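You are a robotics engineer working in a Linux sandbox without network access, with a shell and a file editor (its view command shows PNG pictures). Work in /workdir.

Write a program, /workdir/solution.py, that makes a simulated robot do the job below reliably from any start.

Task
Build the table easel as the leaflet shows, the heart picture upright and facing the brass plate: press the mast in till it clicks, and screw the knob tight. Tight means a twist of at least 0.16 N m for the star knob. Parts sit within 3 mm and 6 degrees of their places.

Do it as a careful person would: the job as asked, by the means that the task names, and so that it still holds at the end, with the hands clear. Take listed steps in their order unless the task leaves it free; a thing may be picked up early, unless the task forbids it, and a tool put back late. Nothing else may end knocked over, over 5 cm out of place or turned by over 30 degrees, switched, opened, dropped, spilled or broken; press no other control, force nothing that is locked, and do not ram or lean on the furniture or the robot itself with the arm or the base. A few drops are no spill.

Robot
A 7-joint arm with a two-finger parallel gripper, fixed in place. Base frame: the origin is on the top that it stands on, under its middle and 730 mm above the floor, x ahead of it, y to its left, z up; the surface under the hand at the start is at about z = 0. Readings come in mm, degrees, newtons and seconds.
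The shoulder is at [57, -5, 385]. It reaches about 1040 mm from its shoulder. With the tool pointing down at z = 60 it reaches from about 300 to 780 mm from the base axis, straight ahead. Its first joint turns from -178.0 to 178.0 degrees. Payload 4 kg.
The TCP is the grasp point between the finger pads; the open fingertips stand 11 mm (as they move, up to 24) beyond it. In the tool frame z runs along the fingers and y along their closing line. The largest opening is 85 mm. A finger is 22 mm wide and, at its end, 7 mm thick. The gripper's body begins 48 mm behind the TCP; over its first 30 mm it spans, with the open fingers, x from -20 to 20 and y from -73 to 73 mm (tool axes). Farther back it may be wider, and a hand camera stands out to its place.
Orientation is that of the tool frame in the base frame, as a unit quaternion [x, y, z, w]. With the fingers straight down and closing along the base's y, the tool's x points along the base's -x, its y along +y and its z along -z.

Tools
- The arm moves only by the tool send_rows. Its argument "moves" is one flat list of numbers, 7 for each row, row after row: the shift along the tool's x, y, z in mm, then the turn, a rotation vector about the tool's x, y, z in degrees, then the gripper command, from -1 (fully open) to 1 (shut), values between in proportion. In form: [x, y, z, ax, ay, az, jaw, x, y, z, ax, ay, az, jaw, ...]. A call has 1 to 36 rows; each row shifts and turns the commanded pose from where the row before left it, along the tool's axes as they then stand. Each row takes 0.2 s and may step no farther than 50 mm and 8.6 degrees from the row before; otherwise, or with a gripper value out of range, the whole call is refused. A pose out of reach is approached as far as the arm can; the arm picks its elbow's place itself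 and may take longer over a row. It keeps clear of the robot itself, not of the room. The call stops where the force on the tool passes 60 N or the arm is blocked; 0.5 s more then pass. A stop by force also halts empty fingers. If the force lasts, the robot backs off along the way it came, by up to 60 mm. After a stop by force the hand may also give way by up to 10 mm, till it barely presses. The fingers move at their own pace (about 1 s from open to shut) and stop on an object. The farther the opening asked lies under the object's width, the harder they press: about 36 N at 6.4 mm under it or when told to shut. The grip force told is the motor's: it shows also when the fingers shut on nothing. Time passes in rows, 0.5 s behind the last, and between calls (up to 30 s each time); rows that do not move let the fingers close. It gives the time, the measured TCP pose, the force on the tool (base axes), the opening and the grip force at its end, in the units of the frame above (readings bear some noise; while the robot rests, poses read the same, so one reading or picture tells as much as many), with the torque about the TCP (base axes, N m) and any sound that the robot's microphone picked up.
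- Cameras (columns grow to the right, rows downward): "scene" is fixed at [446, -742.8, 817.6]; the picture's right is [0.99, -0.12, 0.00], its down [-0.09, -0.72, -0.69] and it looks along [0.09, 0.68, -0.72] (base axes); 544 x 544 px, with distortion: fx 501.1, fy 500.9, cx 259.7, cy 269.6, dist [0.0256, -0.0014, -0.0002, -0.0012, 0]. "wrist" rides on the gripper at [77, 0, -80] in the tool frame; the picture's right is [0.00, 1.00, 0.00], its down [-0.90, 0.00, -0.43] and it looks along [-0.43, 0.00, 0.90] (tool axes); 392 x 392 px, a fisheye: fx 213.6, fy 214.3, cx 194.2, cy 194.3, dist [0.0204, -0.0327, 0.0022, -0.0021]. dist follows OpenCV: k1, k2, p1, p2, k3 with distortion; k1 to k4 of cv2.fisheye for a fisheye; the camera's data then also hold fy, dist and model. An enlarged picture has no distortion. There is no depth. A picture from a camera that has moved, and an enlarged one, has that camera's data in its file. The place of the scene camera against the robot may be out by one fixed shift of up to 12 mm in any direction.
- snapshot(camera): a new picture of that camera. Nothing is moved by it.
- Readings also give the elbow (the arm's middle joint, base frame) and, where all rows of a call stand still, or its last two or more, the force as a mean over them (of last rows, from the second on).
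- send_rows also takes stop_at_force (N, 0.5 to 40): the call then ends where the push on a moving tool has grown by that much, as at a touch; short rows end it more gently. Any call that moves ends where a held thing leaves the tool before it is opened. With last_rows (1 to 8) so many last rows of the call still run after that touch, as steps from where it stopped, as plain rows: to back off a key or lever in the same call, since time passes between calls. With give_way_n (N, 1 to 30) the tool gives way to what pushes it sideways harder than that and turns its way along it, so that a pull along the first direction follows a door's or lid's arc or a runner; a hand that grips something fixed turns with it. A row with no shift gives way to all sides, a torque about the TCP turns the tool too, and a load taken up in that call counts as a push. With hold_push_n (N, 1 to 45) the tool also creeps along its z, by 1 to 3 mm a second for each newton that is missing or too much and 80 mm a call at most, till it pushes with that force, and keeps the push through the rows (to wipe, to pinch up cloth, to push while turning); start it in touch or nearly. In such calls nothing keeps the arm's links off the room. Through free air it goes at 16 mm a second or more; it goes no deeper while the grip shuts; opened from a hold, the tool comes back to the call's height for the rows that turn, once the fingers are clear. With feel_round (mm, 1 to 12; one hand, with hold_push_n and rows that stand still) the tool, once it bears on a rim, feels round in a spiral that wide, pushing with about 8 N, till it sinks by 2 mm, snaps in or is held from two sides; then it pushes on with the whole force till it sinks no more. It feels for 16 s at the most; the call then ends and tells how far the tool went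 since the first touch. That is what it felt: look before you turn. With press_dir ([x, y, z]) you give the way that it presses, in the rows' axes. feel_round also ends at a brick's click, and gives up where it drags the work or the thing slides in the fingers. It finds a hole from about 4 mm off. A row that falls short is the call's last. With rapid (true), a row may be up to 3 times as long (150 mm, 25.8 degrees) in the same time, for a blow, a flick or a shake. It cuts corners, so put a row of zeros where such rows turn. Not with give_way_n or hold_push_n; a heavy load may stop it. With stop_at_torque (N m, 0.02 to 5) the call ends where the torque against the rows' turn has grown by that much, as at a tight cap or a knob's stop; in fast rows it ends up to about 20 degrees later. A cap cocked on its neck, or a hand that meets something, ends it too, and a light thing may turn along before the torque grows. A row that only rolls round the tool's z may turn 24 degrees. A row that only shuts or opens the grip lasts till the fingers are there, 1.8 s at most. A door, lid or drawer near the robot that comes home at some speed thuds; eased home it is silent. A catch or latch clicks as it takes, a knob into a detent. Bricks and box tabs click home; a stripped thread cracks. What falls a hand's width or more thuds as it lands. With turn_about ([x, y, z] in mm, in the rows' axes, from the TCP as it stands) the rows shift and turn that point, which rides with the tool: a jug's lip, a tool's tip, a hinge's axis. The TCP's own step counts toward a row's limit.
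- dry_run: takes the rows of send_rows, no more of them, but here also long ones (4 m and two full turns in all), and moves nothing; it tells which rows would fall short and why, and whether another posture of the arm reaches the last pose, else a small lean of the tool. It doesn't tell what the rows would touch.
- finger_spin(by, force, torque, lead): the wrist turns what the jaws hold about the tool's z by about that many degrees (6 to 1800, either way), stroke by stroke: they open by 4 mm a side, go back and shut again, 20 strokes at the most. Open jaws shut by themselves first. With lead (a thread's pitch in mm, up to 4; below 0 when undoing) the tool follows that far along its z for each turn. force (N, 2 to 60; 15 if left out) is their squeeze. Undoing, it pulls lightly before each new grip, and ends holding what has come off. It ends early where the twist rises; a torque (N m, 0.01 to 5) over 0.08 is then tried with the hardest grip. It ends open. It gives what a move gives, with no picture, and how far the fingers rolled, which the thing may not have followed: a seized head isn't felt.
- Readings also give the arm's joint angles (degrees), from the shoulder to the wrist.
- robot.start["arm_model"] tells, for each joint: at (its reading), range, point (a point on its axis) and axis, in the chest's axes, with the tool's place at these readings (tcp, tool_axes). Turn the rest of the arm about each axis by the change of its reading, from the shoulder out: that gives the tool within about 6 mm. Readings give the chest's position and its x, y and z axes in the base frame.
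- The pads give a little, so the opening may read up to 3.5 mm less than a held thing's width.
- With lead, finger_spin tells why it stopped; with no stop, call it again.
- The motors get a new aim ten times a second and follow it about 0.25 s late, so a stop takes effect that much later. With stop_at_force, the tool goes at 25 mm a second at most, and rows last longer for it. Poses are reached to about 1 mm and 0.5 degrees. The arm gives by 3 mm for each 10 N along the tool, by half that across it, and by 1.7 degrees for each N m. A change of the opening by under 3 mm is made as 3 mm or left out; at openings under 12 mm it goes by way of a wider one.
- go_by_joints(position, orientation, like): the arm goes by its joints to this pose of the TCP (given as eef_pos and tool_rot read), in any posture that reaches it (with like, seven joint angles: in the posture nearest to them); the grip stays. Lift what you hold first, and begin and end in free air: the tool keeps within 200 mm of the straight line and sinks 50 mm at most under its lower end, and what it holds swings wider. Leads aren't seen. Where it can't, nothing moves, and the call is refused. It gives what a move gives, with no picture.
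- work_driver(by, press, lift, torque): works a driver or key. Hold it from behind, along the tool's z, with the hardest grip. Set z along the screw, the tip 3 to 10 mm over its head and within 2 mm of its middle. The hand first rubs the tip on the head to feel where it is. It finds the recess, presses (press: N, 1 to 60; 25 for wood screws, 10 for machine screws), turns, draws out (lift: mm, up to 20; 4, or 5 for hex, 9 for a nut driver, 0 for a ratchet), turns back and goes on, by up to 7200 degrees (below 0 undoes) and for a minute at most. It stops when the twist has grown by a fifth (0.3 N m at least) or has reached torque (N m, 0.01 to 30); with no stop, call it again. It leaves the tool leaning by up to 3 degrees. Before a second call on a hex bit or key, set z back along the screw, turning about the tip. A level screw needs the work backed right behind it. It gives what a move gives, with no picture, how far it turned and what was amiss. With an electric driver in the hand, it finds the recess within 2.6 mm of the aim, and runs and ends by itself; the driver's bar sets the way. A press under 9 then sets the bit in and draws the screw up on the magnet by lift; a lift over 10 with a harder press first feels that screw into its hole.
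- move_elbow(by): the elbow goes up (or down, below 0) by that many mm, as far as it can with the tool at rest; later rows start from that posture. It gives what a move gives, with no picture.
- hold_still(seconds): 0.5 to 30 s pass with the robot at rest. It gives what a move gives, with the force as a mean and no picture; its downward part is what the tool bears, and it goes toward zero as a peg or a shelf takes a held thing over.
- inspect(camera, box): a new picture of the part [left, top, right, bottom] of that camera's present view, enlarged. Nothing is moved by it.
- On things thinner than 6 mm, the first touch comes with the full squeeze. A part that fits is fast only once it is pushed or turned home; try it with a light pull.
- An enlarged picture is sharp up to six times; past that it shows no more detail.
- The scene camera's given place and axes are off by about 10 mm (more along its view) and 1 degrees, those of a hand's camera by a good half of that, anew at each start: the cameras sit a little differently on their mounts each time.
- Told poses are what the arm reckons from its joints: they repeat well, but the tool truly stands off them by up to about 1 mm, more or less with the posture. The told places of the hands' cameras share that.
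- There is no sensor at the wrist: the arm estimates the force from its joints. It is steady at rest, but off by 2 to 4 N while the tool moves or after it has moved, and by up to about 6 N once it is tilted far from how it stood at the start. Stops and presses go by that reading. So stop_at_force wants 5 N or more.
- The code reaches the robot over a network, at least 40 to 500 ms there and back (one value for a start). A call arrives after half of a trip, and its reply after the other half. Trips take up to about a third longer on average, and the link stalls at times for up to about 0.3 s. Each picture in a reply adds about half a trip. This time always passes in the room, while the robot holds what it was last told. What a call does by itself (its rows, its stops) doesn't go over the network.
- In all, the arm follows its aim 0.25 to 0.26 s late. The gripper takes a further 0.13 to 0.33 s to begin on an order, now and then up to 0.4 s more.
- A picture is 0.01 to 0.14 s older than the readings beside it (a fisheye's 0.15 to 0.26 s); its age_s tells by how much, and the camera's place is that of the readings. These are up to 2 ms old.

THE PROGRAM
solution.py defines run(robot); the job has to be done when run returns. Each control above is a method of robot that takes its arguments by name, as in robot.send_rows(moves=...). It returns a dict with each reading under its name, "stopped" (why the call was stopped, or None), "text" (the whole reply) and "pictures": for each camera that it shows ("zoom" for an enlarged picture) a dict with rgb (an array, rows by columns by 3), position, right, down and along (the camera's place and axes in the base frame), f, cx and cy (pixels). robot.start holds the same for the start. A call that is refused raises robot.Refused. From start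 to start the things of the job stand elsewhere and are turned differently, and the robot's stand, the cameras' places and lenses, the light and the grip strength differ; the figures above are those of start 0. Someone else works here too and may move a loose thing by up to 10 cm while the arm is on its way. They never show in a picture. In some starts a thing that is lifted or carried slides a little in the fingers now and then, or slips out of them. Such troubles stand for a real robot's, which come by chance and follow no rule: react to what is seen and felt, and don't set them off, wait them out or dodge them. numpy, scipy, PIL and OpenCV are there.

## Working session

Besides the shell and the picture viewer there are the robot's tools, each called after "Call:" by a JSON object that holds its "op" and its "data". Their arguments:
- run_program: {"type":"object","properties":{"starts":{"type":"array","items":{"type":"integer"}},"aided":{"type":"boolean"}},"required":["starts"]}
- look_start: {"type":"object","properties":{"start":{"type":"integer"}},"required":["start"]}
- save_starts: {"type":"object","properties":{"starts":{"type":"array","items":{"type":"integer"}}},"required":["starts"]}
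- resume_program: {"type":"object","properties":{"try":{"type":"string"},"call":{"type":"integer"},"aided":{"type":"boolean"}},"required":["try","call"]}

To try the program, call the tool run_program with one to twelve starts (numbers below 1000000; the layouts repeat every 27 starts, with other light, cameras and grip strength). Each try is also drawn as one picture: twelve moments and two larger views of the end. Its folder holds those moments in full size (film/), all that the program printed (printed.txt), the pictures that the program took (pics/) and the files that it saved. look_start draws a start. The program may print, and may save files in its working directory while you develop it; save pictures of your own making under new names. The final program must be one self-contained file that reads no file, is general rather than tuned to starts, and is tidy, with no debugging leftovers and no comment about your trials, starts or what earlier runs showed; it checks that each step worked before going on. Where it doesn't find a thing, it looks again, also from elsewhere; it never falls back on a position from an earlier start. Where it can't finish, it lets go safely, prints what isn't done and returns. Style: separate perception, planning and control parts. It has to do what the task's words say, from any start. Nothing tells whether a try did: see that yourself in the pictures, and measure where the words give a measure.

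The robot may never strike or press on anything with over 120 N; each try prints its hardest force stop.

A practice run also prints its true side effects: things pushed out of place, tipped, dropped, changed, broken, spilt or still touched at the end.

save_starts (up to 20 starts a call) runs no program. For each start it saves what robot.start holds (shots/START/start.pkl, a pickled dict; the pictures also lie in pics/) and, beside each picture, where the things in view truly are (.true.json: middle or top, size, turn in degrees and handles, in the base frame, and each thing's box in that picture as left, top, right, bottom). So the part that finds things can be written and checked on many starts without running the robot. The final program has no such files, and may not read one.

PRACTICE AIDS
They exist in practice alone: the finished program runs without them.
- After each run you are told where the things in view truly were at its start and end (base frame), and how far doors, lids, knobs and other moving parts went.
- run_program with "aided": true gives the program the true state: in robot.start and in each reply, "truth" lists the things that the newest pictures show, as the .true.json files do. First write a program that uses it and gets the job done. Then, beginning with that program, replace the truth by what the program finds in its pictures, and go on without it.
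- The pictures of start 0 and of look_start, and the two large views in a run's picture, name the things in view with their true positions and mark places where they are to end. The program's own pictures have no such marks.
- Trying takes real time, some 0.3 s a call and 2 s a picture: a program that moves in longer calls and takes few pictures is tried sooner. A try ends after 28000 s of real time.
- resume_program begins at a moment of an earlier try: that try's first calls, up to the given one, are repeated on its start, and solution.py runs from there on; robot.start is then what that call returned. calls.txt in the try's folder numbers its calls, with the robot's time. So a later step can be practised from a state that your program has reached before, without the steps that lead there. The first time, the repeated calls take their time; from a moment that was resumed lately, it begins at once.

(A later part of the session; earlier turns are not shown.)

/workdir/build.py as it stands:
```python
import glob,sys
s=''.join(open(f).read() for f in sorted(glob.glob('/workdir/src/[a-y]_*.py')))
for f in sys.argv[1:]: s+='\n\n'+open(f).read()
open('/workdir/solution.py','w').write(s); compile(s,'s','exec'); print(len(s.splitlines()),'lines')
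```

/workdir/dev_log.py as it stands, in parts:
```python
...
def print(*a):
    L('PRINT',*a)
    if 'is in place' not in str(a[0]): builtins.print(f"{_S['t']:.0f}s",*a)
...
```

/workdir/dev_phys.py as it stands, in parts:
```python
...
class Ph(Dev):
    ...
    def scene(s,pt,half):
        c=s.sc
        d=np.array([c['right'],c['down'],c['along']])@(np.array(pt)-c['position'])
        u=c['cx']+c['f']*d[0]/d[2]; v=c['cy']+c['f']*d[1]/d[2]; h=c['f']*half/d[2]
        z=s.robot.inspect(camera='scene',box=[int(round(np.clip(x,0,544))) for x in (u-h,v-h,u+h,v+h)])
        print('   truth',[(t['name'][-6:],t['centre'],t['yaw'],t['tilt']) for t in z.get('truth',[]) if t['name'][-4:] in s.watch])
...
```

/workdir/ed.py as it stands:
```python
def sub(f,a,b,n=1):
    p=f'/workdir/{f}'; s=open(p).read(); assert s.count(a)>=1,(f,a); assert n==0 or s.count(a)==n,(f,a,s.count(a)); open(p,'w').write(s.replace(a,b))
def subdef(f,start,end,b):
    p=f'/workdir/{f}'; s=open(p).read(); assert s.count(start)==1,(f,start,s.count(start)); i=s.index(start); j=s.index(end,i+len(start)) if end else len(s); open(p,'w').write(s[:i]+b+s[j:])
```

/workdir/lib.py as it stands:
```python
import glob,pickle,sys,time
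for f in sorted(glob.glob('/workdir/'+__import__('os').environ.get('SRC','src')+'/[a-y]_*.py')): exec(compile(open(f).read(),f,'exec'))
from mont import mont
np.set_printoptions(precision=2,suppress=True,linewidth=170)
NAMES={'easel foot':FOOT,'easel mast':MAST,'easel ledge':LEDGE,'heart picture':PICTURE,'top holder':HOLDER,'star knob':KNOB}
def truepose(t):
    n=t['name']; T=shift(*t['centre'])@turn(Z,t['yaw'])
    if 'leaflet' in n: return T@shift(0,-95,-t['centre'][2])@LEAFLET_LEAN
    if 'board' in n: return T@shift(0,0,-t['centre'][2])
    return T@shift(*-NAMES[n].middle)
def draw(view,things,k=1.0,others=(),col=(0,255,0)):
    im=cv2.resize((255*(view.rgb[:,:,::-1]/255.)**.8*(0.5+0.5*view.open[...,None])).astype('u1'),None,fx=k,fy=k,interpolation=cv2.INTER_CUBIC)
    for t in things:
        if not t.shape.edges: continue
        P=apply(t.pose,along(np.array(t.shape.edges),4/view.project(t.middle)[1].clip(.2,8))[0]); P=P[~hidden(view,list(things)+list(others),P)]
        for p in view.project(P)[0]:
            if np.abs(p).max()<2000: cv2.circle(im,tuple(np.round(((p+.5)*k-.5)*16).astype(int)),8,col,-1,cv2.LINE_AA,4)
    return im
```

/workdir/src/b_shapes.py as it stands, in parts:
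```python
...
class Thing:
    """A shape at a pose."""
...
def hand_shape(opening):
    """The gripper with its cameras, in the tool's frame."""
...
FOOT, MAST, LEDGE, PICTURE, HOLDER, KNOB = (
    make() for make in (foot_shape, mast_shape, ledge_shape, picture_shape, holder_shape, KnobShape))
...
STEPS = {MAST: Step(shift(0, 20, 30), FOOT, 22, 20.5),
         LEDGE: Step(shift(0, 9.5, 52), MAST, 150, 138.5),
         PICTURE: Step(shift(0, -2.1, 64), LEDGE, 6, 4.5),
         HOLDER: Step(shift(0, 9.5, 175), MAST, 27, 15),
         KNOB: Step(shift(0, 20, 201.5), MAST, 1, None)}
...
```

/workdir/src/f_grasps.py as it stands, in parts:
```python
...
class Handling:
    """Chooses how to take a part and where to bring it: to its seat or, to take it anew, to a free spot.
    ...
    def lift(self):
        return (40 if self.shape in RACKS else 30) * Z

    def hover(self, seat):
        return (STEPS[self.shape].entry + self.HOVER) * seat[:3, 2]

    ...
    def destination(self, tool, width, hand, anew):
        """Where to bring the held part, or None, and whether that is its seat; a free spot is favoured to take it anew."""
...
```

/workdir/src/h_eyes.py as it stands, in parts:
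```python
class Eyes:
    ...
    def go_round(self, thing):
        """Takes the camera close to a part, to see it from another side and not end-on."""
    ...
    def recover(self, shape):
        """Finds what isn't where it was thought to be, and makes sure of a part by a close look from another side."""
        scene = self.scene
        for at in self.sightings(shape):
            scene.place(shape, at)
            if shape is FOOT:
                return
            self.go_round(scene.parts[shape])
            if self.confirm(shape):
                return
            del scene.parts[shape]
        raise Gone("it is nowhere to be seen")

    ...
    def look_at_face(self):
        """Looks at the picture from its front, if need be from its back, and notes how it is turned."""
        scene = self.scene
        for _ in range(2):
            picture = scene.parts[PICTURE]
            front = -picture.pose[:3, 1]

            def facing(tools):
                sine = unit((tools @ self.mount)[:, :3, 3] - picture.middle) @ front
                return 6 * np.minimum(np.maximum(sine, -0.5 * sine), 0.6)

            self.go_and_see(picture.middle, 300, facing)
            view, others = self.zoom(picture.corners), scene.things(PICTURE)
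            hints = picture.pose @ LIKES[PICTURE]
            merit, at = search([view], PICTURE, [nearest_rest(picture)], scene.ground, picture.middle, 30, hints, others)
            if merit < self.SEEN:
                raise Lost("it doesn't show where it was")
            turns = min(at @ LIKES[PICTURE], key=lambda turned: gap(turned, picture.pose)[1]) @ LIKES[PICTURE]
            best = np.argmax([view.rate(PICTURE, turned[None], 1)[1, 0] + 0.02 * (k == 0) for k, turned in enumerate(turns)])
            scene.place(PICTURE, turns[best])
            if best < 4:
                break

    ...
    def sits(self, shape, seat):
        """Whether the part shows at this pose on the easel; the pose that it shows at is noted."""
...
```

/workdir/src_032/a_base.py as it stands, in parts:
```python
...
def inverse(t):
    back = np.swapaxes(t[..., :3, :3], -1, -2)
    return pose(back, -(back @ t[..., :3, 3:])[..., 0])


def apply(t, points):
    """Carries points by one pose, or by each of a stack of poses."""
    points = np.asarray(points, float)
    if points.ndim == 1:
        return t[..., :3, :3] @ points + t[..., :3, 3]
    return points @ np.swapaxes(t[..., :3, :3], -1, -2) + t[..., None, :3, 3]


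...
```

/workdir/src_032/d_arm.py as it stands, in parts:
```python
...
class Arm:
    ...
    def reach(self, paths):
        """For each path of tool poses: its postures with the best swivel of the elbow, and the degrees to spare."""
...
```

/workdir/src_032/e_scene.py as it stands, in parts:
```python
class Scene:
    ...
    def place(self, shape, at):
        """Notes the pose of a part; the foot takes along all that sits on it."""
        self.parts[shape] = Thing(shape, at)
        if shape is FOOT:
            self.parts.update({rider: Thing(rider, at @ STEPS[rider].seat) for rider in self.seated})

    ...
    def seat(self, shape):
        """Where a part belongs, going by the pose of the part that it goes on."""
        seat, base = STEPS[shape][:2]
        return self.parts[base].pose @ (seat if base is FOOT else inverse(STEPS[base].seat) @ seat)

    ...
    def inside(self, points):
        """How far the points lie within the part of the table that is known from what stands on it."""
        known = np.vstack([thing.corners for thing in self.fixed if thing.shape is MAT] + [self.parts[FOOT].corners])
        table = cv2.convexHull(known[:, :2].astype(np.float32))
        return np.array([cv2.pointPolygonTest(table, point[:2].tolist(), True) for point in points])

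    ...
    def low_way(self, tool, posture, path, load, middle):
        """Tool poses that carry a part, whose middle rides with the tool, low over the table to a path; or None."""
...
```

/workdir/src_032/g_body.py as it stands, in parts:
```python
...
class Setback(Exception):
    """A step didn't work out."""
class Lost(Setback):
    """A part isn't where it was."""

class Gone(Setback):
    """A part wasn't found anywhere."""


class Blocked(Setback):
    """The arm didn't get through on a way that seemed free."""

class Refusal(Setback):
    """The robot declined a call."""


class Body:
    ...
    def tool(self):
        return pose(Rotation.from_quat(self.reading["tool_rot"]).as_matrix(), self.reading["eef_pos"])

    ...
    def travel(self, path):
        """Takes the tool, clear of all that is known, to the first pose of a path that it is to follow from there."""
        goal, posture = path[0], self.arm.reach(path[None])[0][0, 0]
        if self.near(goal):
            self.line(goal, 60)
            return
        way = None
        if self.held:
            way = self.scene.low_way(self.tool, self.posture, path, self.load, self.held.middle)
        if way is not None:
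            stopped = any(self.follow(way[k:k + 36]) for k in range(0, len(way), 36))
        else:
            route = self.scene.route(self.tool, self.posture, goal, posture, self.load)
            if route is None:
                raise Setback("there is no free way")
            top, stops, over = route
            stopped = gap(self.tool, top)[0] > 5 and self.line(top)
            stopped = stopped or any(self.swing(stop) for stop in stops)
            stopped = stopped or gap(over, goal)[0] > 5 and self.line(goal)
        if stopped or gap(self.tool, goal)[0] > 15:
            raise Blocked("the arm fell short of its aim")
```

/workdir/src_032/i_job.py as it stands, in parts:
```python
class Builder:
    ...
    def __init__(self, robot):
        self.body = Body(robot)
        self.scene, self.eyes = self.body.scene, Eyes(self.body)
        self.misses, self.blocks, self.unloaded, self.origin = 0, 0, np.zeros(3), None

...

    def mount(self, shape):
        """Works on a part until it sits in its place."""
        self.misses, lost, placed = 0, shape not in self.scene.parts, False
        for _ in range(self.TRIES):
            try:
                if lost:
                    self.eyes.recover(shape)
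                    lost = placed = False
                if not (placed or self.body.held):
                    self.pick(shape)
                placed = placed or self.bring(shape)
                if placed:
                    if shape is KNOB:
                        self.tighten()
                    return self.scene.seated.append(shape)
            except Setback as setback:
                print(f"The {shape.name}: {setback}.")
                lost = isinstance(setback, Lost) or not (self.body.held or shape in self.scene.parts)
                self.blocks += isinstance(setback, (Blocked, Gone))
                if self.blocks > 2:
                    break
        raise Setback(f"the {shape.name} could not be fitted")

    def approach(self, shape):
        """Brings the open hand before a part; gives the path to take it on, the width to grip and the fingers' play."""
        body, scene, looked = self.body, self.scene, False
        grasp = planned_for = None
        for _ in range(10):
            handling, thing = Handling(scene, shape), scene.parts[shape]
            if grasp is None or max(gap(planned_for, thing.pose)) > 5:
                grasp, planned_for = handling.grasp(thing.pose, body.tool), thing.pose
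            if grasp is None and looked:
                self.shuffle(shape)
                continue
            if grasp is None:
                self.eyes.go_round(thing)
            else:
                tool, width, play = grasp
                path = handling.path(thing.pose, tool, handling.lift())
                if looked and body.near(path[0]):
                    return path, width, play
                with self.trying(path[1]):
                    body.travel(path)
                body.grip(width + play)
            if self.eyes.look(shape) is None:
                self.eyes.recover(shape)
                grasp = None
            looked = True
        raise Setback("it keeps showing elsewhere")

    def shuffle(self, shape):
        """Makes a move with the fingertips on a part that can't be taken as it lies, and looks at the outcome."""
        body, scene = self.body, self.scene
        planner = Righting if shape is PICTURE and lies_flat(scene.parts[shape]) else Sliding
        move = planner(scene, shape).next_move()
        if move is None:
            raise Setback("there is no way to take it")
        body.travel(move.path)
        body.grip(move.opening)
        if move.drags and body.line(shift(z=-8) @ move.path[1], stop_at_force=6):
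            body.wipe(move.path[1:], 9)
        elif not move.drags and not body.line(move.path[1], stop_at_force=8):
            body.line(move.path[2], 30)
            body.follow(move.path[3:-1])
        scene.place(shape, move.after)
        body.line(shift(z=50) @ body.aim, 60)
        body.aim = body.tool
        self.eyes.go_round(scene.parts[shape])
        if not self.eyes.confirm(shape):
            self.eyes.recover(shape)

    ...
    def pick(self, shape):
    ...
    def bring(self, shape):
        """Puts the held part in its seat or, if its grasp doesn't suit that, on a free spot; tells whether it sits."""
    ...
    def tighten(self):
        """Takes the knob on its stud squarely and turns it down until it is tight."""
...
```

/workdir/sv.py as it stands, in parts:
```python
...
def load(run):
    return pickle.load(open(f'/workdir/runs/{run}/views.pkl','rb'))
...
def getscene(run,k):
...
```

```bash
cd /workdir && cat dev_log.py dev_cfg.py dev_drop.py dev_resume.py dev_noscrew.py lg.sh t22.py ed.py
```

```text
# ---- development wrapper ----
import pickle,time,os,traceback,builtins
np.set_printoptions(precision=1,suppress=True,linewidth=200)
_L=open('log.txt','w'); _S={'truth':{},'views':[],'t':0}
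SCREW=globals().get('SCREW',True)
NM={'foot':'easel foot','mast':'easel mast','ledge':'easel ledge','picture':'heart picture','top holder':'top holder','star knob':'star knob'}
def L(*a): builtins.print(f"{_S['t']:5.0f}",*a,file=_L,flush=True)
def print(*a):
    L('PRINT',*a)
    if 'is in place' not in str(a[0]): builtins.print(f"{_S['t']:.0f}s",*a)
def err(shape,at):
    t=_S['truth'].get(NM.get(shape.name))
    if t is None or at is None: return ''
    return f"err {apply(at,shape.middle)-t['centre']} yaw {(azimuth(at[:3,0])-t['yaw']+180/shape.turns)%(360/shape.turns)-180/shape.turns:.1f} tilt {angle(at[:3,2],Z):.1f}/{t['tilt']}"
_search=search
def search(views,shape,*a,**k):
    t0=time.process_time(); m,at=_search(views,shape,*a,**k)
    if k.get('tilt')==0: return m,at
    if shape is LEAFLET: L('leaflet',[t['centre']+[t['yaw']] for n,t in _S['truth'].items() if 'leaf' in n],azimuth(at[:3,0]))
    L(f"  search {shape.name} n={len(views)}{'L' if len(a[0])>9 else ''} v{len(_S['views'])-1} {m:.2f}",None if at is None else apply(at,shape.middle),err(shape,at),f"{time.process_time()-t0:.0f}s"); _S['views'][-1][2].append((shape.name,at)); return m,at
_me=true_mount
def true_mount(*a):
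    r=_me(*a); L('  mount',to_vector(inverse(a[0])@r[0]),'misfit',round(r[2],1),err(FOOT,r[1])); return r
def wrap(cls,name,after):
    f=getattr(cls,name)
    def g(s,*a,**k):
        pre=(s.body.held.pose if getattr(getattr(s,'body',None),'held',None) else None); r=f(s,*a,**k); after(s,a,r,pre); return r
    setattr(cls,name,g)
def _w(s,a,r,pre): _S['views'].append(({'rgb':r.rgb.astype('u1'),'f':r.lens[0,0],'cx':r.lens[0,2],'cy':r.lens[1,2]},(s.mount,s.body.tool,s.body.opening,[(t.shape.name,t.pose) for t in s.scene.things()],[(t.shape.name,t.pose) for t in s.body.cargo],([h.name for h in s.scene.seated],dict(_S['truth']))),[])); _S['v']=r
wrap(Eyes,'window',_w)
def _h(s,a,r,pre):
    c=s.body.cargo[0]; P=pose(position=apply(pre,c.shape.middle)); _S['views'][-1][2].append((c.shape.name,c.pose))
    L(f"  in hand v{len(_S['views'])-1}",to_vector(inverse(P)@s.body.held.pose@inverse(pre)@P),f"{score([_S['v']],c.shape,c.pose[None],.3)[0]:.2f}",err(c.shape,c.pose))
wrap(Eyes,'look_in_hand',_h)
def _e(s,a,r,pre):
    F=s.scene.parts[FOOT].pose; _S['views'][-1][2][:]=[(h.name,s.scene.parts[h].pose) for h in [FOOT]+s.scene.seated]
    L(f"  easel v{len(_S['views'])-1} {score([_S['v']],s.scene.easel().shape,F[None],.5,s.body.cargo)[0]:.2f}",err(FOOT,F),*[f"{h.name} {to_vector(inverse(F@STEPS[h].seat)@s.scene.parts[h].pose)}" for h in s.scene.seated])
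wrap(Eyes,'look_at_easel',_e)
def _s(s,a,r,pre):
    p=s.scene.parts[a[0]].pose; _S['views'][-1][2].append((a[0].name,p))
    L(f"  sits v{len(_S['views'])-1}",r,to_vector(inverse(s.scene.parts[FOOT].pose@a[1])@p),f"{score([_S['v']],a[0],p[None],.3,s.scene.things(a[0]))[0]:.2f}",err(a[0],p))
wrap(Eyes,'sits',_s)
wrap(Handling,'grasp',lambda s,a,r,p:L('GRASP none') if r is None else L('GRASP',s.shape.name,apply(r[0],Z*(fingertip(r[1])-8)),f"lean {angle((a[0]@r[0])[:3,2],-Z):.0f} w{r[1]} +{r[2]}"))
for _c in (Righting,Sliding): wrap(_c,'next_move',lambda s,a,r,p:L('MOVE none') if r is None else L('MOVE','drag' if r.drags else 'tip',s.middle,apply(r.after,s.shape.middle),f"turn {gap(s.part.pose,r.after)[1]:.0f} lean {angle(r.path[0,:3,2],-Z):.0f} w{r.opening}"))
wrap(Body,'wipe',lambda s,a,r,p:L('    wiped off',(s.tool-a[0][-1])[:3,3],s.force,s.reading['stopped'] or ''))
def _f(s,a,r,pre):
    p=s.scene.parts[PICTURE].pose; L('  face',p[:3,2],p[:3,1],err(PICTURE,p),_S['truth'].get('easel foot',{}).get('centre'),_S['truth'].get('picture board',{}).get('centre'))
wrap(Eyes,'look_at_face',_f)
_lw=Scene.low_way
def low_way(s,tool,posture,path,load,middle):
    t0=time.process_time(); w=_lw(s,tool,posture,path,load,middle)
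    if w is not None: _S['q']=s.arm.track(posture,w[None])[0][0,-1]
    L('    low none' if w is None else f"    low {len(w)} z {np.median(apply(w,middle)[:,2]):.0f} q {_S['q'].round()}",f"{time.process_time()-t0:.0f}s"); return w
Scene.low_way=low_way
_tv=Body.travel
def travel(s,path):
    _S['q']=None; _tv(s,path)
    if _S['q'] is not None: L('    arrived dq',(s.posture-_S['q']).round())
Body.travel=travel
_ww=which_way
def which_way(v,t,o,f):
    r=_ww(v,t,o,f); L('  way',np.array([proof(v,Thing(t.shape,a),o) for a in t.pose@LIKES[t.shape]]).round(),'FLIP' if gap(r,t.pose)[1]>45 else ''); return r
wrap(Handling,'destination',lambda s,a,r,p:L('DEST',None if r[0] is None else r[0][:3,3],r[1]))
_line=Body.line
def line(s,goal,speed=200,**k):
    d=gap(s.tool,goal)[0]
    try: return _line(s,goal,speed,**k)
    finally:
      if 0<k.get('stop_at_force',0)<12 or s.reading['stopped'] or s.reading.get('heard') or gap(s.tool,goal)[0]>1.8 or np.abs(s.force).max()>5 or speed==10: L(f"    line {d:.0f}",float(k.get('stop_at_force',0)) or '','off',(s.tool-goal)[:3,3],f"{gap(s.tool,goal)[1]:.1f} F",s.force,'STOP' if 'as much as' in (s.reading['stopped'] or '') else s.reading['stopped'] or '',s.reading.get('heard') or '')
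Body.line=line
_follow=Body.follow
def follow(s,path,**k):
    r=_follow(s,path,**k)
    if len(path)==24 or len(path)==36 and gap(path[0],path[-1])[0]<9: L("    helix off",(s.tool-path[-1])[:3,3],'F',s.force,s.reading['stopped'] or '',s.reading.get('heard') or '')
    return r
Body.follow=follow
_build=Builder.build
def build(s):
    try: _build(s)
    except Setback: raise
    except Exception: L(traceback.format_exc()); builtins.print(traceback.format_exc()[-500:]); raise
Builder.build=build
if not SCREW:
    Builder.TIGHT_HEIGHT=201.3; _call=Body.call
    def _c(s,control,**a):
        if control!='finger_spin': return _call(s,control,**a)
        return {'stopped':'torque asked'}
    Body.call=_c
_run=run
def run(robot):
    class R:
        Refused=robot.Refused; start=robot.start
        def __getattr__(s,k):
            def f(**a):
                try: r=getattr(robot,k)(**a)
                except robot.Refused as e: L('    REFUSED',k,e); raise
                _S['t']=r.get('clock',_S['t'])
                if _S['t']>globals().get('CAP',1400): raise KeyboardInterrupt('cap')
                for t in r.get('truth',[]): _S['truth'][t['name']]=t
                if k=='go_by_joints': L('    swing',np.array(r['eef_pos']).round(),np.array(r['joint angles']).round(),'dq',np.abs(np.array(r['joint angles'])-a['like']).max().round(),r['stopped'] or '',r.get('heard') or '')
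                elif k=='finger_spin': L('    spin',r['eef_pos'],r['stopped'],'|',' '.join(l for l in r['text'].splitlines() if 'roll' in l)[:250])
                elif k=='send_rows' and not any(a['moves'][:6]) and (a['moves'][6]==1 or r.get('heard')): L('    grip',r['gripper_width'],r['grasp_force'],r['contact_force'],r.get('heard') or '')
                return r
            return f
    pickle.dump(dict(robot.start),open('start.pkl','wb'))
    try: _run(R())
    except KeyboardInterrupt: builtins.print('CAP')
    except Exception: L(traceback.format_exc()); builtins.print(traceback.format_exc()[-500:])
    pickle.dump(_S['views'],open('views.pkl','wb'))
DROPS={'picture':1,'top holder':2,'star knob':2}; CAP=1800
# ---- development: lets go of parts on the way, to exercise the recovery ----
_D={'rng':None,'left':None,'on':False}
def _due(s):
    if _D['rng'] is None: _D['rng']=np.random.default_rng(int(s.robot.start['pictures']['scene']['rgb'].sum())); _D['left']=dict(DROPS)
    if s.held and _D['on'] and _D['left'].get(s.held.shape.name,0)>0:
        _D['left'][s.held.shape.name]-=1; return True
def _drop(s,f):
    L('DROP',s.held.shape.name,round(f,2),s.cargo[0].middle)
    s.robot.send_rows(moves=[0.]*6+[1-2*min(85,s.held_width+10)/85]); s.rows([np.zeros(6)])
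_swing=Body.swing
def swing(s,posture,splits=2):
    if _due(s):
        f=_D['rng'].uniform(0.05,1); _swing(s,s.posture+f*(posture-s.posture)); _drop(s,f)
    return _swing(s,posture,splits)
Body.swing=swing
_fo=Body.follow
def follow(s,path,**k):
    if len(path)>9 and _due(s):
        f=_D['rng'].uniform(0,1); _fo(s,path[:1+int(f*len(path))]); _drop(s,f)
    return _fo(s,path,**k)
Body.follow=follow
_tr=Body.travel
def travel(s,path):
    _D['on']=True
    try: return _tr(s,path)
    finally: _D['on']=False
Body.travel=travel
_mount=Builder.mount
def mount(s,shape):
    if shape.name==globals().get('STOP_AT'): raise Setback('stop')
    return _mount(s,shape)
Builder.mount=mount
# ---- resume harness: restores the program's knowledge from an earlier run; EXP(builder) is then called ----
import pickle
def resumed(robot,run,k):
    import os; f=f'/workdir/runs/{run}/start.pkl'
    first=pickle.load(open(f if os.path.exists(f) else f'/workdir/shots/{int(run.split("start")[1])%27}/start.pkl','rb'))
    now=dict(robot.start)
    class P:
        Refused=robot.Refused; start=first
        def __getattr__(s,n): return getattr(robot,n)
    b=Builder(P()); b.body.reading=now; b.body.aim=b.body.tool; b.body.asked=b.body.opening
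    p,(me,tool,w,things,cargo,seated),fits=pickle.load(open(f'/workdir/runs/{run}/views.pkl','rb'))[k]
    S={s.name:s for s in (FOOT,MAST,LEDGE,PICTURE,HOLDER,KNOB,LEAFLET,MAT,WALL,PEDESTAL.shape,*RACKS.values())}
    sc=b.scene; sc.fixed=[]
    for n,a in things:
        if S[n] in STEPS or S[n] is FOOT: sc.parts[S[n]]=Thing(S[n],a)
        else: sc.fixed.append(Thing(S[n],a))
    sc.seated=[S[n] for n in seated[0]]; sc.table=sc.parts[FOOT].pose[2,3]; b.eyes.mount=me
    return b
def tr(b,name='heart picture',cam='scene'):
    r=b.body.robot.snapshot(camera=cam); t=[t for t in r['truth'] if t['name']==name]
    return (t[0]['centre'],t[0]['yaw'],t[0]['tilt']) if t else None
def run(robot):
    b=resumed(robot,*FROM); EXP(b)
SCREW=False
#!/bin/bash
# lg.sh RUN_START [from-pattern]
sed -n "/${2:-.}/,\$p" /workdir/runs/$1/log.txt | sed 's/  */ /g; s/\[ /[/g; s/ \]/]/g' | cut -c1-${W:-150}
from sv import *
_tr=Arm.track
def track(s,q,paths):
    P,sp=_tr(s,q,paths); s.last=(q,paths,P,sp); return P,sp
Arm.track=track
for a in sys.argv[1:]:
    run,name=a.split(':'); V=load(run)
    k=next(k for k,v in enumerate(V) if v[1][4] and name in v[1][4][0][0])
    sc,tool,w,(c,)=getscene(run,k); held=Thing(c.shape,inverse(tool)@c.pose); t=inverse(held.pose)
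    H=Handling(sc,c.shape); goal,final=H.destination(t,w,tool,False)
    path=H.path(goal,t,H.hover(goal) if final else H.lift(),H.twist*final)[::-1]
    load_=np.vstack([hand_shape(round(w)).points,apply(held.pose,c.shape.points)]); q=sc.arm.reach(tool[None,None])[0][0,0]
    sc.arm.last=None; way=sc.low_way(tool,q,path,load_,held.middle)
    print(a,'from',c.middle.round(),'to',(path[0]@shift(*held.middle))[:3,3].round(),'q',q.round(),'goalq',sc.arm.reach(path[None])[0][0,0].round(),'OK' if way is not None else 'NONE')
    if sc.arm.last is None: print('  no free way'); continue
    _,paths,P,sp=sc.arm.last
    for j in np.argsort(-sp)[:3]:
        joints,_,tools=sc.arm.chain(P[j]); err=gap(tools,paths[j])[0]; s=np.minimum(sc.arm.spare(P[j],joints),P[j][:,3]-6); i=np.argmax(err>1) if err.max()>1 else s.argmin()
        print('  n',len(sp),'spare',sp[j].round(),'at',i,'of',len(err),'err',err[i].round(1),P[j][i].round(),'room',sc.room_for_arm(P[j],np.array([[0,0,-150]])).round() if sp[j]>0 else '')
print(sc.arm.limits.T)
def sub(f,a,b,n=1):
    p=f'/workdir/{f}'; s=open(p).read(); assert s.count(a)>=1,(f,a); assert n==0 or s.count(a)==n,(f,a,s.count(a)); open(p,'w').write(s.replace(a,b))
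def subdef(f,start,end,b):
    p=f'/workdir/{f}'; s=open(p).read(); assert s.count(start)==1,(f,start,s.count(start)); i=s.index(start); j=s.index(end,i+len(start)) if end else len(s); open(p,'w').write(s[:i]+b+s[j:])
```

```bash
cd /workdir && export OMP_NUM_THREADS=1 OPENBLAS_NUM_THREADS=1 && grep -H "DROP star\|low .*z" runs/033_start*/log.txt | grep -B1 "DROP star" | cut -c1-150; cat > t35.py <<'E'
from sv import *
for a in sys.argv[1:]:
    run,name=a.split(':'); V=load(run)
    k=next(k for k,v in enumerate(V) if v[1][4] and name in v[1][4][0][0])
    sc,tool,w,(c,)=getscene(run,k); held=Thing(c.shape,inverse(tool)@c.pose); t=inverse(held.pose)
    H=Handling(sc,c.shape); goal,final=H.destination(t,w,tool,False)
    path=H.path(goal,t,H.hover(goal) if final else H.lift(),H.twist*final)[::-1]
    load_=np.vstack([hand_shape(round(w)).points,apply(held.pose,c.shape.points)]); q=sc.arm.reach(tool[None,None])[0][0,0]
    way=sc.low_way(tool,q,path,load_,held.middle)
    if way is None: print(a,'none'); continue
    m=apply(way,held.middle); print(a,'z',m[:,2].round().astype(int).tolist(),'in',sc.inside(m).round().astype(int).tolist())
E
python3 t35.py 033_start57:knob 033_start58:knob 033_start59:knob 033_start62:knob 033_start60:knob
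```

```text
runs/033_start57/log.txt:  468     low 19 z 165 q [ 46.  45.  -1.  68.   1.  68. -15.] 1s
runs/033_start57/log.txt:  472 DROP star knob 0.23 [645.  384.9 118.9]
runs/033_start57/log.txt:  629 DROP star knob 0.22 [382.7 527.5 250. ]
--
runs/033_start58/log.txt:  811     low 35 z 47 q [  24.   32.   41.  102.  -25.   56. -135.] 3s
runs/033_start58/log.txt:  904 DROP star knob 0.36 [350.7 -88.1 144.4]
runs/033_start58/log.txt: 1175     low 19 z 70 q [-129.   94.  -61.   95.   24.   53.  106.] 1s
runs/033_start58/log.txt: 1184 DROP star knob 0.34 [ 429.2 -214.    70.5]
--
runs/033_start59/log.txt:  638     low 19 z 165 q [ 1. 37. -9. 83.  6. 60.  0.] 1s
runs/033_start59/log.txt:  642 DROP star knob 0.02 [ 552.  -128.2   48.8]
runs/033_start59/log.txt: 1395     low 25 z 71 q [-92.  92. -51.  78.   4.  65. 123.] 1s
runs/033_start59/log.txt: 1404 DROP star knob 0.92 [ 425.7 -225.6   71.6]
--
runs/033_start60/log.txt:  624     low 26 z 119 q [-18.  40. -31.  84.  21.  62.  66.] 2s
runs/033_start60/log.txt:  630 DROP star knob 0.3 [ 391.  -223.3  119.7]
--
runs/033_start62/log.txt:  938     low 21 z 143 q [ 16.  43.  26.  75. -18.  67.  56.] 2s
runs/033_start62/log.txt:  944 DROP star knob 0.55 [529.4 -66.5 167.8]
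033_start57:knob z [72, 95, 118, 118, 118, 118, 118, 118, 142, 165, 188, 212, 235, 235, 235, 235, 235, 235, 235] in [120, 120, 120, 106, 91, 76, 61, 47, 47, 47, 47, 47, 47, 46, 45, 44, 43, 42, 41]
033_start58:knob none
033_start59:knob z [49, 49, 49, 49, 49, 72, 96, 119, 142, 166, 189, 212, 235, 235, 235, 235, 235, 235, 235] in [35, 40, 45, 50, 55, 55, 55, 55, 55, 55, 55, 55, 55, 71, 86, 102, 117, 133, 127]
033_start62:knob z [74, 97, 120, 120, 120, 120, 120, 120, 120, 120, 143, 166, 189, 213, 236, 236, 236, 236, 236, 236, 236] in [66, 66, 66, 71, 75, 80, 84, 89, 93, 97, 97, 97, 97, 97, 97, 97, 98, 98, 98, 98, 98]
033_start60:knob z [73, 96, 120, 120, 120, 120, 120, 120, 120, 120, 120, 120, 120, 120, 120, 143, 166, 189, 212, 236, 236, 236, 236, 236, 236, 236] in [4, 4, 4, 26, 49, 71, 93, 98, 101, 103, 105, 107, 109, 111, 113, 113, 113, 113, 113, 113, 112, 110, 108, 106, 104, 102]
```

```bash
cd /workdir && grep -n "Blocked\|Gone" src/*.py && python3 - <<'E'
from ed import *
subdef('src/g_body.py','class Gone(Setback):','class Refusal','''class Impasse(Setback):
    """Another try is unlikely to do better."""


''')
sub('src/g_body.py','raise Blocked(','raise Impasse(')
sub('src/h_eyes.py','raise Gone(','raise Impasse(')
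sub('src/h_eyes.py','''        if merit < self.SEEN:
            raise Lost("it doesn't show on the easel")''','''        if merit < 1.5 * self.SEEN:
            raise Lost("it doesn't show on the easel")''')
sub('src/i_job.py','self.misses, self.blocks, self.unloaded, self.origin = 0, 0, np.zeros(3), None','self.misses, self.unloaded, self.origin = 0, np.zeros(3), None')
subdef('src/i_job.py','    def mount(self, shape):','    def approach','''    def mount(self, shape):
        """Works on a part until it sits in its place."""
        self.misses, lost, placed, setbacks = 0, shape not in self.scene.parts, False, []
        for _ in range(self.TRIES):
            try:
                if lost:
                    placed, lost = self.find_again(shape), False
                if not (placed or self.body.held):
                    self.pick(shape)
                placed = placed or self.bring(shape)
                if placed:
                    if shape is KNOB:
                        self.tighten()
                    return self.scene.seated.append(shape)
            except Setback as setback:
                print(f"The {shape.name}: {setback}.")
                again = not placed and str(setback) in map(str, setbacks[-1:])
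                lost = not self.body.held and (again or isinstance(setback, Lost) or shape not in self.scene.parts)
                setbacks.append(setback)
                if sum(isinstance(past, Impasse) for past in setbacks) > 2:
                    break
        raise Setback(f"the {shape.name} could not be fitted")

    def find_again(self, shape):
        """Looks for a lost part, in its seat first if it was lost right over that; tells whether it is home."""
        last, due = self.scene.parts.get(shape), Thing(shape, self.scene.seat(shape))
        if last and np.linalg.norm((last.middle - due.middle)[:2]) < 25:
            with contextlib.suppress(Lost):
                self.eyes.go_round(due)
                return self.eyes.sits(shape, STEPS[shape].seat) and shape not in (MAST, KNOB)
        self.eyes.recover(shape)
        return False

''')
sub('src/i_job.py','raise Setback("it keeps showing elsewhere")','raise Impasse("it keeps showing elsewhere")')
sub('src/i_job.py','raise Setback("there is no way to take it")','raise Impasse("there is no way to take it")')
E
grep -n "^STEPS" -A12 src/b_shapes.py; grep -n "^RACKS" -A6 src/b_shapes.py; grep -n "class Thing" -A40 src/*.py | head -70
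```

```text
src/g_body.py:15:class Gone(Setback):
src/g_body.py:19:class Blocked(Setback):
src/g_body.py:154:            raise Blocked("the arm fell short of its aim")
src/h_eyes.py:222:        raise Gone("it is nowhere to be seen")
src/i_job.py:42:                self.blocks += isinstance(setback, (Blocked, Gone))
285:STEPS = {MAST: Step(shift(0, 20, 30), FOOT, 22, 20.5),
286-         LEDGE: Step(shift(0, 9.5, 52), MAST, 150, 138.5),
287-         PICTURE: Step(shift(0, -2.1, 64), LEDGE, 6, 4.5),
288-         HOLDER: Step(shift(0, 9.5, 175), MAST, 27, 15),
289-         KNOB: Step(shift(0, 20, 201.5), MAST, 1, None)}
290-
291-
292-@functools.lru_cache(None)
293-def easel_shape(*parts):
294-    """The foot with these parts in their seats."""
295-    return easel_shape(*parts[:-1]).joined(parts[-1], STEPS[parts[-1]].seat[:3, 3]) if parts else FOOT
296-
297-
279:RACKS = {MAST: block("stand", "beech", (-25, 25, -20, 20, 0, 24)),
280-         PICTURE: block("rails", "beech", (-40, 40, 8.9, 21, 0, 20)).joined(block("", "beech", (-40, 40, -21, -8.9, 0, 20)))}
281-
282-# The order of the leaflet: each part's seat in the foot's frame, the part that it goes on or in, and how far above
283-# its seat it first meets that (entry) and has passed the bevels (neck).
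284-Step = collections.namedtuple("Step", "seat base entry neck")
285-STEPS = {MAST: Step(shift(0, 20, 30), FOOT, 22, 20.5),
src/b_shapes.py:130:class Thing:
src/b_shapes.py-131-    """A shape at a pose."""
src/b_shapes.py-132-
src/b_shapes.py-133-    def __init__(self, shape, at):
src/b_shapes.py-134-        self.shape, self.pose = shape, at
src/b_shapes.py-135-
src/b_shapes.py-136-    @property
src/b_shapes.py-137-    def middle(self):
src/b_shapes.py-138-        return apply(self.pose, self.shape.middle)
src/b_shapes.py-139-
src/b_shapes.py-140-    @property
src/b_shapes.py-141-    def corners(self):
src/b_shapes.py-142-        return apply(self.pose, self.shape.corners)
src/b_shapes.py-143-
src/b_shapes.py-144-    def hides(self, eye, points):
src/b_shapes.py-145-        back = inverse(self.pose)
src/b_shapes.py-146-        return self.shape.hides(apply(back, eye), apply(back, points))
src/b_shapes.py-147-
src/b_shapes.py-148-    def distance(self, points):
src/b_shapes.py-149-        """How far the nearest of the points is from the thing, if that is under 50 mm."""
src/b_shapes.py-150-        points = points[np.linalg.norm(points - self.middle, axis=1) < self.shape.radius + 50]
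src/b_shapes.py-151-        local, boxes = apply(inverse(self.pose), points)[:, None], self.shape.boxes
src/b_shapes.py-152-        out = np.maximum(boxes[:, ::2] - local, local - boxes[:, 1::2])
src/b_shapes.py-153-        return (np.linalg.norm(np.maximum(out, 0), axis=2) + np.minimum(out.max(2), 0)).min(initial=50)
src/b_shapes.py-154-
src/b_shapes.py-155-
src/b_shapes.py-156-def block(name, material, box):
src/b_shapes.py-157-    return Shape(name, [box], wires(box), [(material, box)])
src/b_shapes.py-158-
src/b_shapes.py-159-
src/b_shapes.py-160-def foot_shape():
src/b_shapes.py-161-    slab, top, plate = (-89.6, 89.6, -59.6, 59.6, 0, 26), (-40, 40, -18, 40, 26, 52), (-30, 30, -50, -34, 25, 26.8)
src/b_shapes.py-162-    wood = carve(top, (-12.3, 12.3, 11.7, 28.3, 30, 52))
src/b_shapes.py-163-    edges = wires(slab) + wires(top) + outline(*plate[:4], 26.7) + mouth(-11.3, 11.3, 12.7, 27.3, 52, 1.5)
src/b_shapes.py-164-    paint = [("walnut", box) for box in wood] + [("granite", slab), ("yellow", plate)]
src/b_shapes.py-165-    return Shape("foot", [slab, plate] + wood, edges, paint)
src/b_shapes.py-166-
src/b_shapes.py-167-
src/b_shapes.py-168-def mast_shape():
src/b_shapes.py-169-    body = (-11, 11, -7, 7, 0, 162)
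src/b_shapes.py-170-    edges = wires(body) + outline(*body[:5]) + outline(*body[:4], 162) + outline(-9, 9, -5, 5, 164) + ring(3.3, 172)
```

```bash
cd /workdir && echo "DROPS={'top holder':1,'star knob':1}; CAP=1600" > dev_cfg.py && python3 build.py dev_noscrew.py dev_cfg.py dev_drop.py dev_log.py && cp -r src src_034
```

```text
2384 lines
```

Call:
{"op": "run_program", "data": {"starts": [57,58,61,64,65,66], "aided": true}}

```text
start 57: the program ran to its end; ended at 877 s after 386 calls; force stops 0; side effects: none; picture: runs/034_start57/film.png
truly, at the start (base frame, mm): easel foot middle [457.0, 408.0, 26.0], turned 3.0 degrees; easel ledge middle [680.0, 267.0, 18.0], turned 14.0 degrees; heart picture middle [204.0, 399.0, 68.0], turned -178.0 degrees; top holder middle [178.0, 324.0, 18.0], turned 134.0 degrees; easel mast middle [723.0, 421.0, 95.0], turned -171.0 degrees; star knob middle [683.0, 358.0, 20.0], turned -3.0 degrees; picture board middle [187.0, 318.0, 15.0], turned -178.0 degrees
truly, at the end (base frame, mm): easel foot middle [457.0, 408.0, 26.0], turned 3.0 degrees; easel ledge middle [457.0, 417.0, 61.0], turned 3.0 degrees; heart picture middle [458.0, 406.0, 123.0], turned 3.0 degrees; top holder middle [456.0, 417.0, 184.0], turned 3.0 degrees; easel mast middle [456.0, 428.0, 116.0], turned -177.0 degrees; star knob middle [456.0, 428.0, 212.0], turned 17.0 degrees; picture board middle [187.0, 318.0, 15.0], turned -178.0 degrees; easel leaflet middle [503.0, 51.0, 133.0], turned -175.0 degrees; mast board middle [764.0, 351.0, 17.0], turned -171.0 degrees
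286s The top holder: it slipped out of the fingers.
383s The star knob: it slipped out of the fingers.
857s The star knob: it isn't down and tight.

start 58: the program ran to its end; ended at 1420 s after 408 calls; force stops 0; side effects: easel knob on the floor; picture: runs/034_start58/film.png
truly, at the start (base frame, mm): easel foot middle [499.0, -12.0, 26.0], turned -161.0 degrees; easel ledge middle [190.0, -245.0, 18.0], turned -109.0 degrees; heart picture middle [717.0, 112.0, 68.0], turned 35.0 degrees; top holder middle [711.0, 202.0, 18.0], turned 9.0 degrees; easel mast middle [329.0, -226.0, 95.0], turned 61.0 degrees; star knob middle [193.0, -96.0, 20.0], turned 15.0 degrees; easel leaflet middle [324.0, 287.0, 133.0], turned 28.0 degrees
truly, at the end (base frame, mm): easel foot middle [499.0, -12.0, 26.0], turned -161.0 degrees; easel ledge middle [502.0, -21.0, 61.0], turned -161.0 degrees; heart picture middle [498.0, -10.0, 123.0], turned -162.0 degrees; top holder middle [502.0, -21.0, 184.0], turned -161.0 degrees; easel mast middle [505.0, -31.0, 116.0], turned 19.0 degrees; picture board middle [688.0, 189.0, 15.0], turned 35.0 degrees; easel leaflet middle [324.0, 287.0, 133.0], turned 28.0 degrees
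164s The mast: it didn't go home.
213s The ledge: it slipped out of the fingers.
262s The ledge: it slipped out of the fingers.
431s The top holder: it slipped out of the fingers.
574s The star knob: it slipped out of the fingers.
906s The star knob: there is no place to look from.
906s The star knob: there is no place to look from.
939s The star knob: there is no place to look from.
939s The star knob: there is no place to look from.
1161s The star knob: there is no place to look from.
1161s The star knob: there is no place to look from.
1236s The star knob: there is no way to take it.
1255s The star knob: there is no way to take it.
1414s The star knob: there is no way to take it.
1414s Giving up: the star knob could not be fitted. Not done: star knob.

start 61: the program ran to its end; ended at 1251 s after 379 calls; force stops 0; side effects: none; picture: runs/034_start61/film.png
truly, at the start (base frame, mm): easel foot middle [501.0, 33.0, 26.0], turned 138.0 degrees; easel ledge middle [283.0, -62.0, 18.0], turned 42.0 degrees; heart picture middle [782.0, 136.0, 68.0], turned 40.0 degrees; top holder middle [661.0, 287.0, 18.0], turned -137.0 degrees; easel mast middle [376.0, -210.0, 95.0], turned 38.0 degrees; star knob middle [461.0, -213.0, 11.0], turned 7.0 degrees; mast board middle [306.0, -169.0, 17.0], turned 38.0 degrees
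truly, at the end (base frame, mm): easel foot middle [504.0, 37.0, 26.0], turned 137.0 degrees; easel ledge middle [498.0, 30.0, 61.0], turned 138.0 degrees; heart picture middle [506.0, 39.0, 123.0], turned 137.0 degrees; top holder middle [498.0, 31.0, 184.0], turned 137.0 degrees; easel mast middle [491.0, 23.0, 116.0], turned -43.0 degrees; star knob middle [491.0, 23.0, 212.0], turned 2.0 degrees
293s The top holder: it slipped out of the fingers.
402s The star knob: it slipped out of the fingers.
905s The star knob: there is no place to look from.
960s The star knob: there is no place to look from.
960s The star knob: there is no place to look from.
1048s The star knob: there is no way to take it.
1068s The star knob: there is no place to look from.
1068s The star knob: there is no place to look from.
1088s The star knob: there is no place to look from.
1088s The star knob: there is no place to look from.
1221s The star knob: there is no place to look from.
1221s Giving up: the star knob could not be fitted. Not done: star knob.

start 64: the program ran to its end; ended at 542 s after 229 calls; force stops 0; side effects: none; picture: runs/034_start64/film.png
truly, at the start (base frame, mm): easel foot middle [542.0, -3.0, 26.0], turned 118.0 degrees; easel ledge middle [209.0, -120.0, 18.0], turned -41.0 degrees; heart picture middle [766.0, 149.0, 68.0], turned 19.0 degrees; top holder middle [805.0, 234.0, 18.0], turned -18.0 degrees; easel mast middle [354.0, -185.0, 95.0], turned 47.0 degrees; star knob middle [425.0, -144.0, 20.0], turned -41.0 degrees; mast board middle [279.0, -155.0, 17.0], turned 47.0 degrees
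truly, at the end (base frame, mm): easel foot middle [542.0, -3.0, 26.0], turned 118.0 degrees; easel ledge middle [534.0, -7.0, 61.0], turned 118.0 degrees; heart picture middle [544.0, -2.0, 123.0], turned 118.0 degrees; top holder middle [533.0, -8.0, 184.0], turned 118.0 degrees; easel mast middle [524.0, -12.0, 116.0], turned 118.0 degrees; star knob middle [524.0, -12.0, 212.0], turned -113.0 degrees; easel leaflet middle [306.0, 255.0, 133.0], turned 52.0 degrees; mast board middle [279.0, -155.0, 17.0], turned 47.0 degrees
318s The top holder: it slipped out of the fingers.
450s The star knob: it slipped out of the fingers.

start 65: the program ran to its end; ended at 521 s after 244 calls; force stops 0; side effects: none; picture: runs/034_start65/film.png
truly, at the start (base frame, mm): easel foot middle [576.0, 127.0, 26.0], turned -145.0 degrees; easel ledge middle [291.0, -17.0, 18.0], turned -96.0 degrees; heart picture middle [822.0, 214.0, 68.0], turned 43.0 degrees; top holder middle [635.0, 330.0, 15.0], turned -135.0 degrees; easel mast middle [414.0, -97.0, 95.0], turned 42.0 degrees; star knob middle [337.0, -175.0, 20.0], turned 77.0 degrees; mast board middle [342.0, -62.0, 17.0], turned 42.0 degrees
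truly, at the end (base frame, mm): easel foot middle [576.0, 127.0, 26.0], turned -145.0 degrees; easel ledge middle [582.0, 120.0, 61.0], turned -145.0 degrees; heart picture middle [576.0, 130.0, 123.0], turned -145.0 degrees; top holder middle [582.0, 120.0, 184.0], turned -145.0 degrees; easel mast middle [588.0, 111.0, 116.0], turned 35.0 degrees; star knob middle [588.0, 111.0, 212.0], turned 163.0 degrees; picture board middle [782.0, 286.0, 15.0], turned 43.0 degrees; easel leaflet middle [341.0, 369.0, 133.0], turned 29.0 degrees; mast board middle [342.0, -62.0, 17.0], turned 42.0 degrees
319s The top holder: it slipped out of the fingers.
426s The star knob: it slipped out of the fingers.

start 66: the program ran to its end; ended at 788 s after 289 calls; force stops 0; side effects: none; picture: runs/034_start66/film.png
truly, at the start (base frame, mm): easel foot middle [565.0, 16.0, 26.0], turned -178.0 degrees; easel ledge middle [388.0, -90.0, 18.0], turned -176.0 degrees; heart picture middle [813.0, 205.0, 68.0], turned 48.0 degrees; top holder middle [577.0, 257.0, 14.0], turned 137.0 degrees; easel mast middle [382.0, -206.0, 95.0], turned 30.0 degrees; star knob middle [450.0, -216.0, 20.0], turned 128.0 degrees; mast board middle [319.0, -156.0, 17.0], turned 30.0 degrees; easel leaflet middle [276.0, 232.0, 133.0], turned 36.0 degrees; picture board middle [766.0, 274.0, 15.0], turned 48.0 degrees
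truly, at the end (base frame, mm): easel foot middle [564.0, 16.0, 26.0], turned -178.0 degrees; easel ledge middle [565.0, 6.0, 61.0], turned -178.0 degrees; heart picture middle [565.0, 18.0, 123.0], turned -178.0 degrees; top holder middle [564.0, 6.0, 184.0], turned -178.0 degrees; easel mast middle [565.0, -4.0, 116.0], turned 2.0 degrees; star knob middle [565.0, -4.0, 212.0], turned -168.0 degrees; mast board middle [319.0, -156.0, 17.0], turned 30.0 degrees
272s The top holder: the hand met something on the way to it.
326s The top holder: it slipped out of the fingers.
680s The star knob: it slipped out of the fingers.
```

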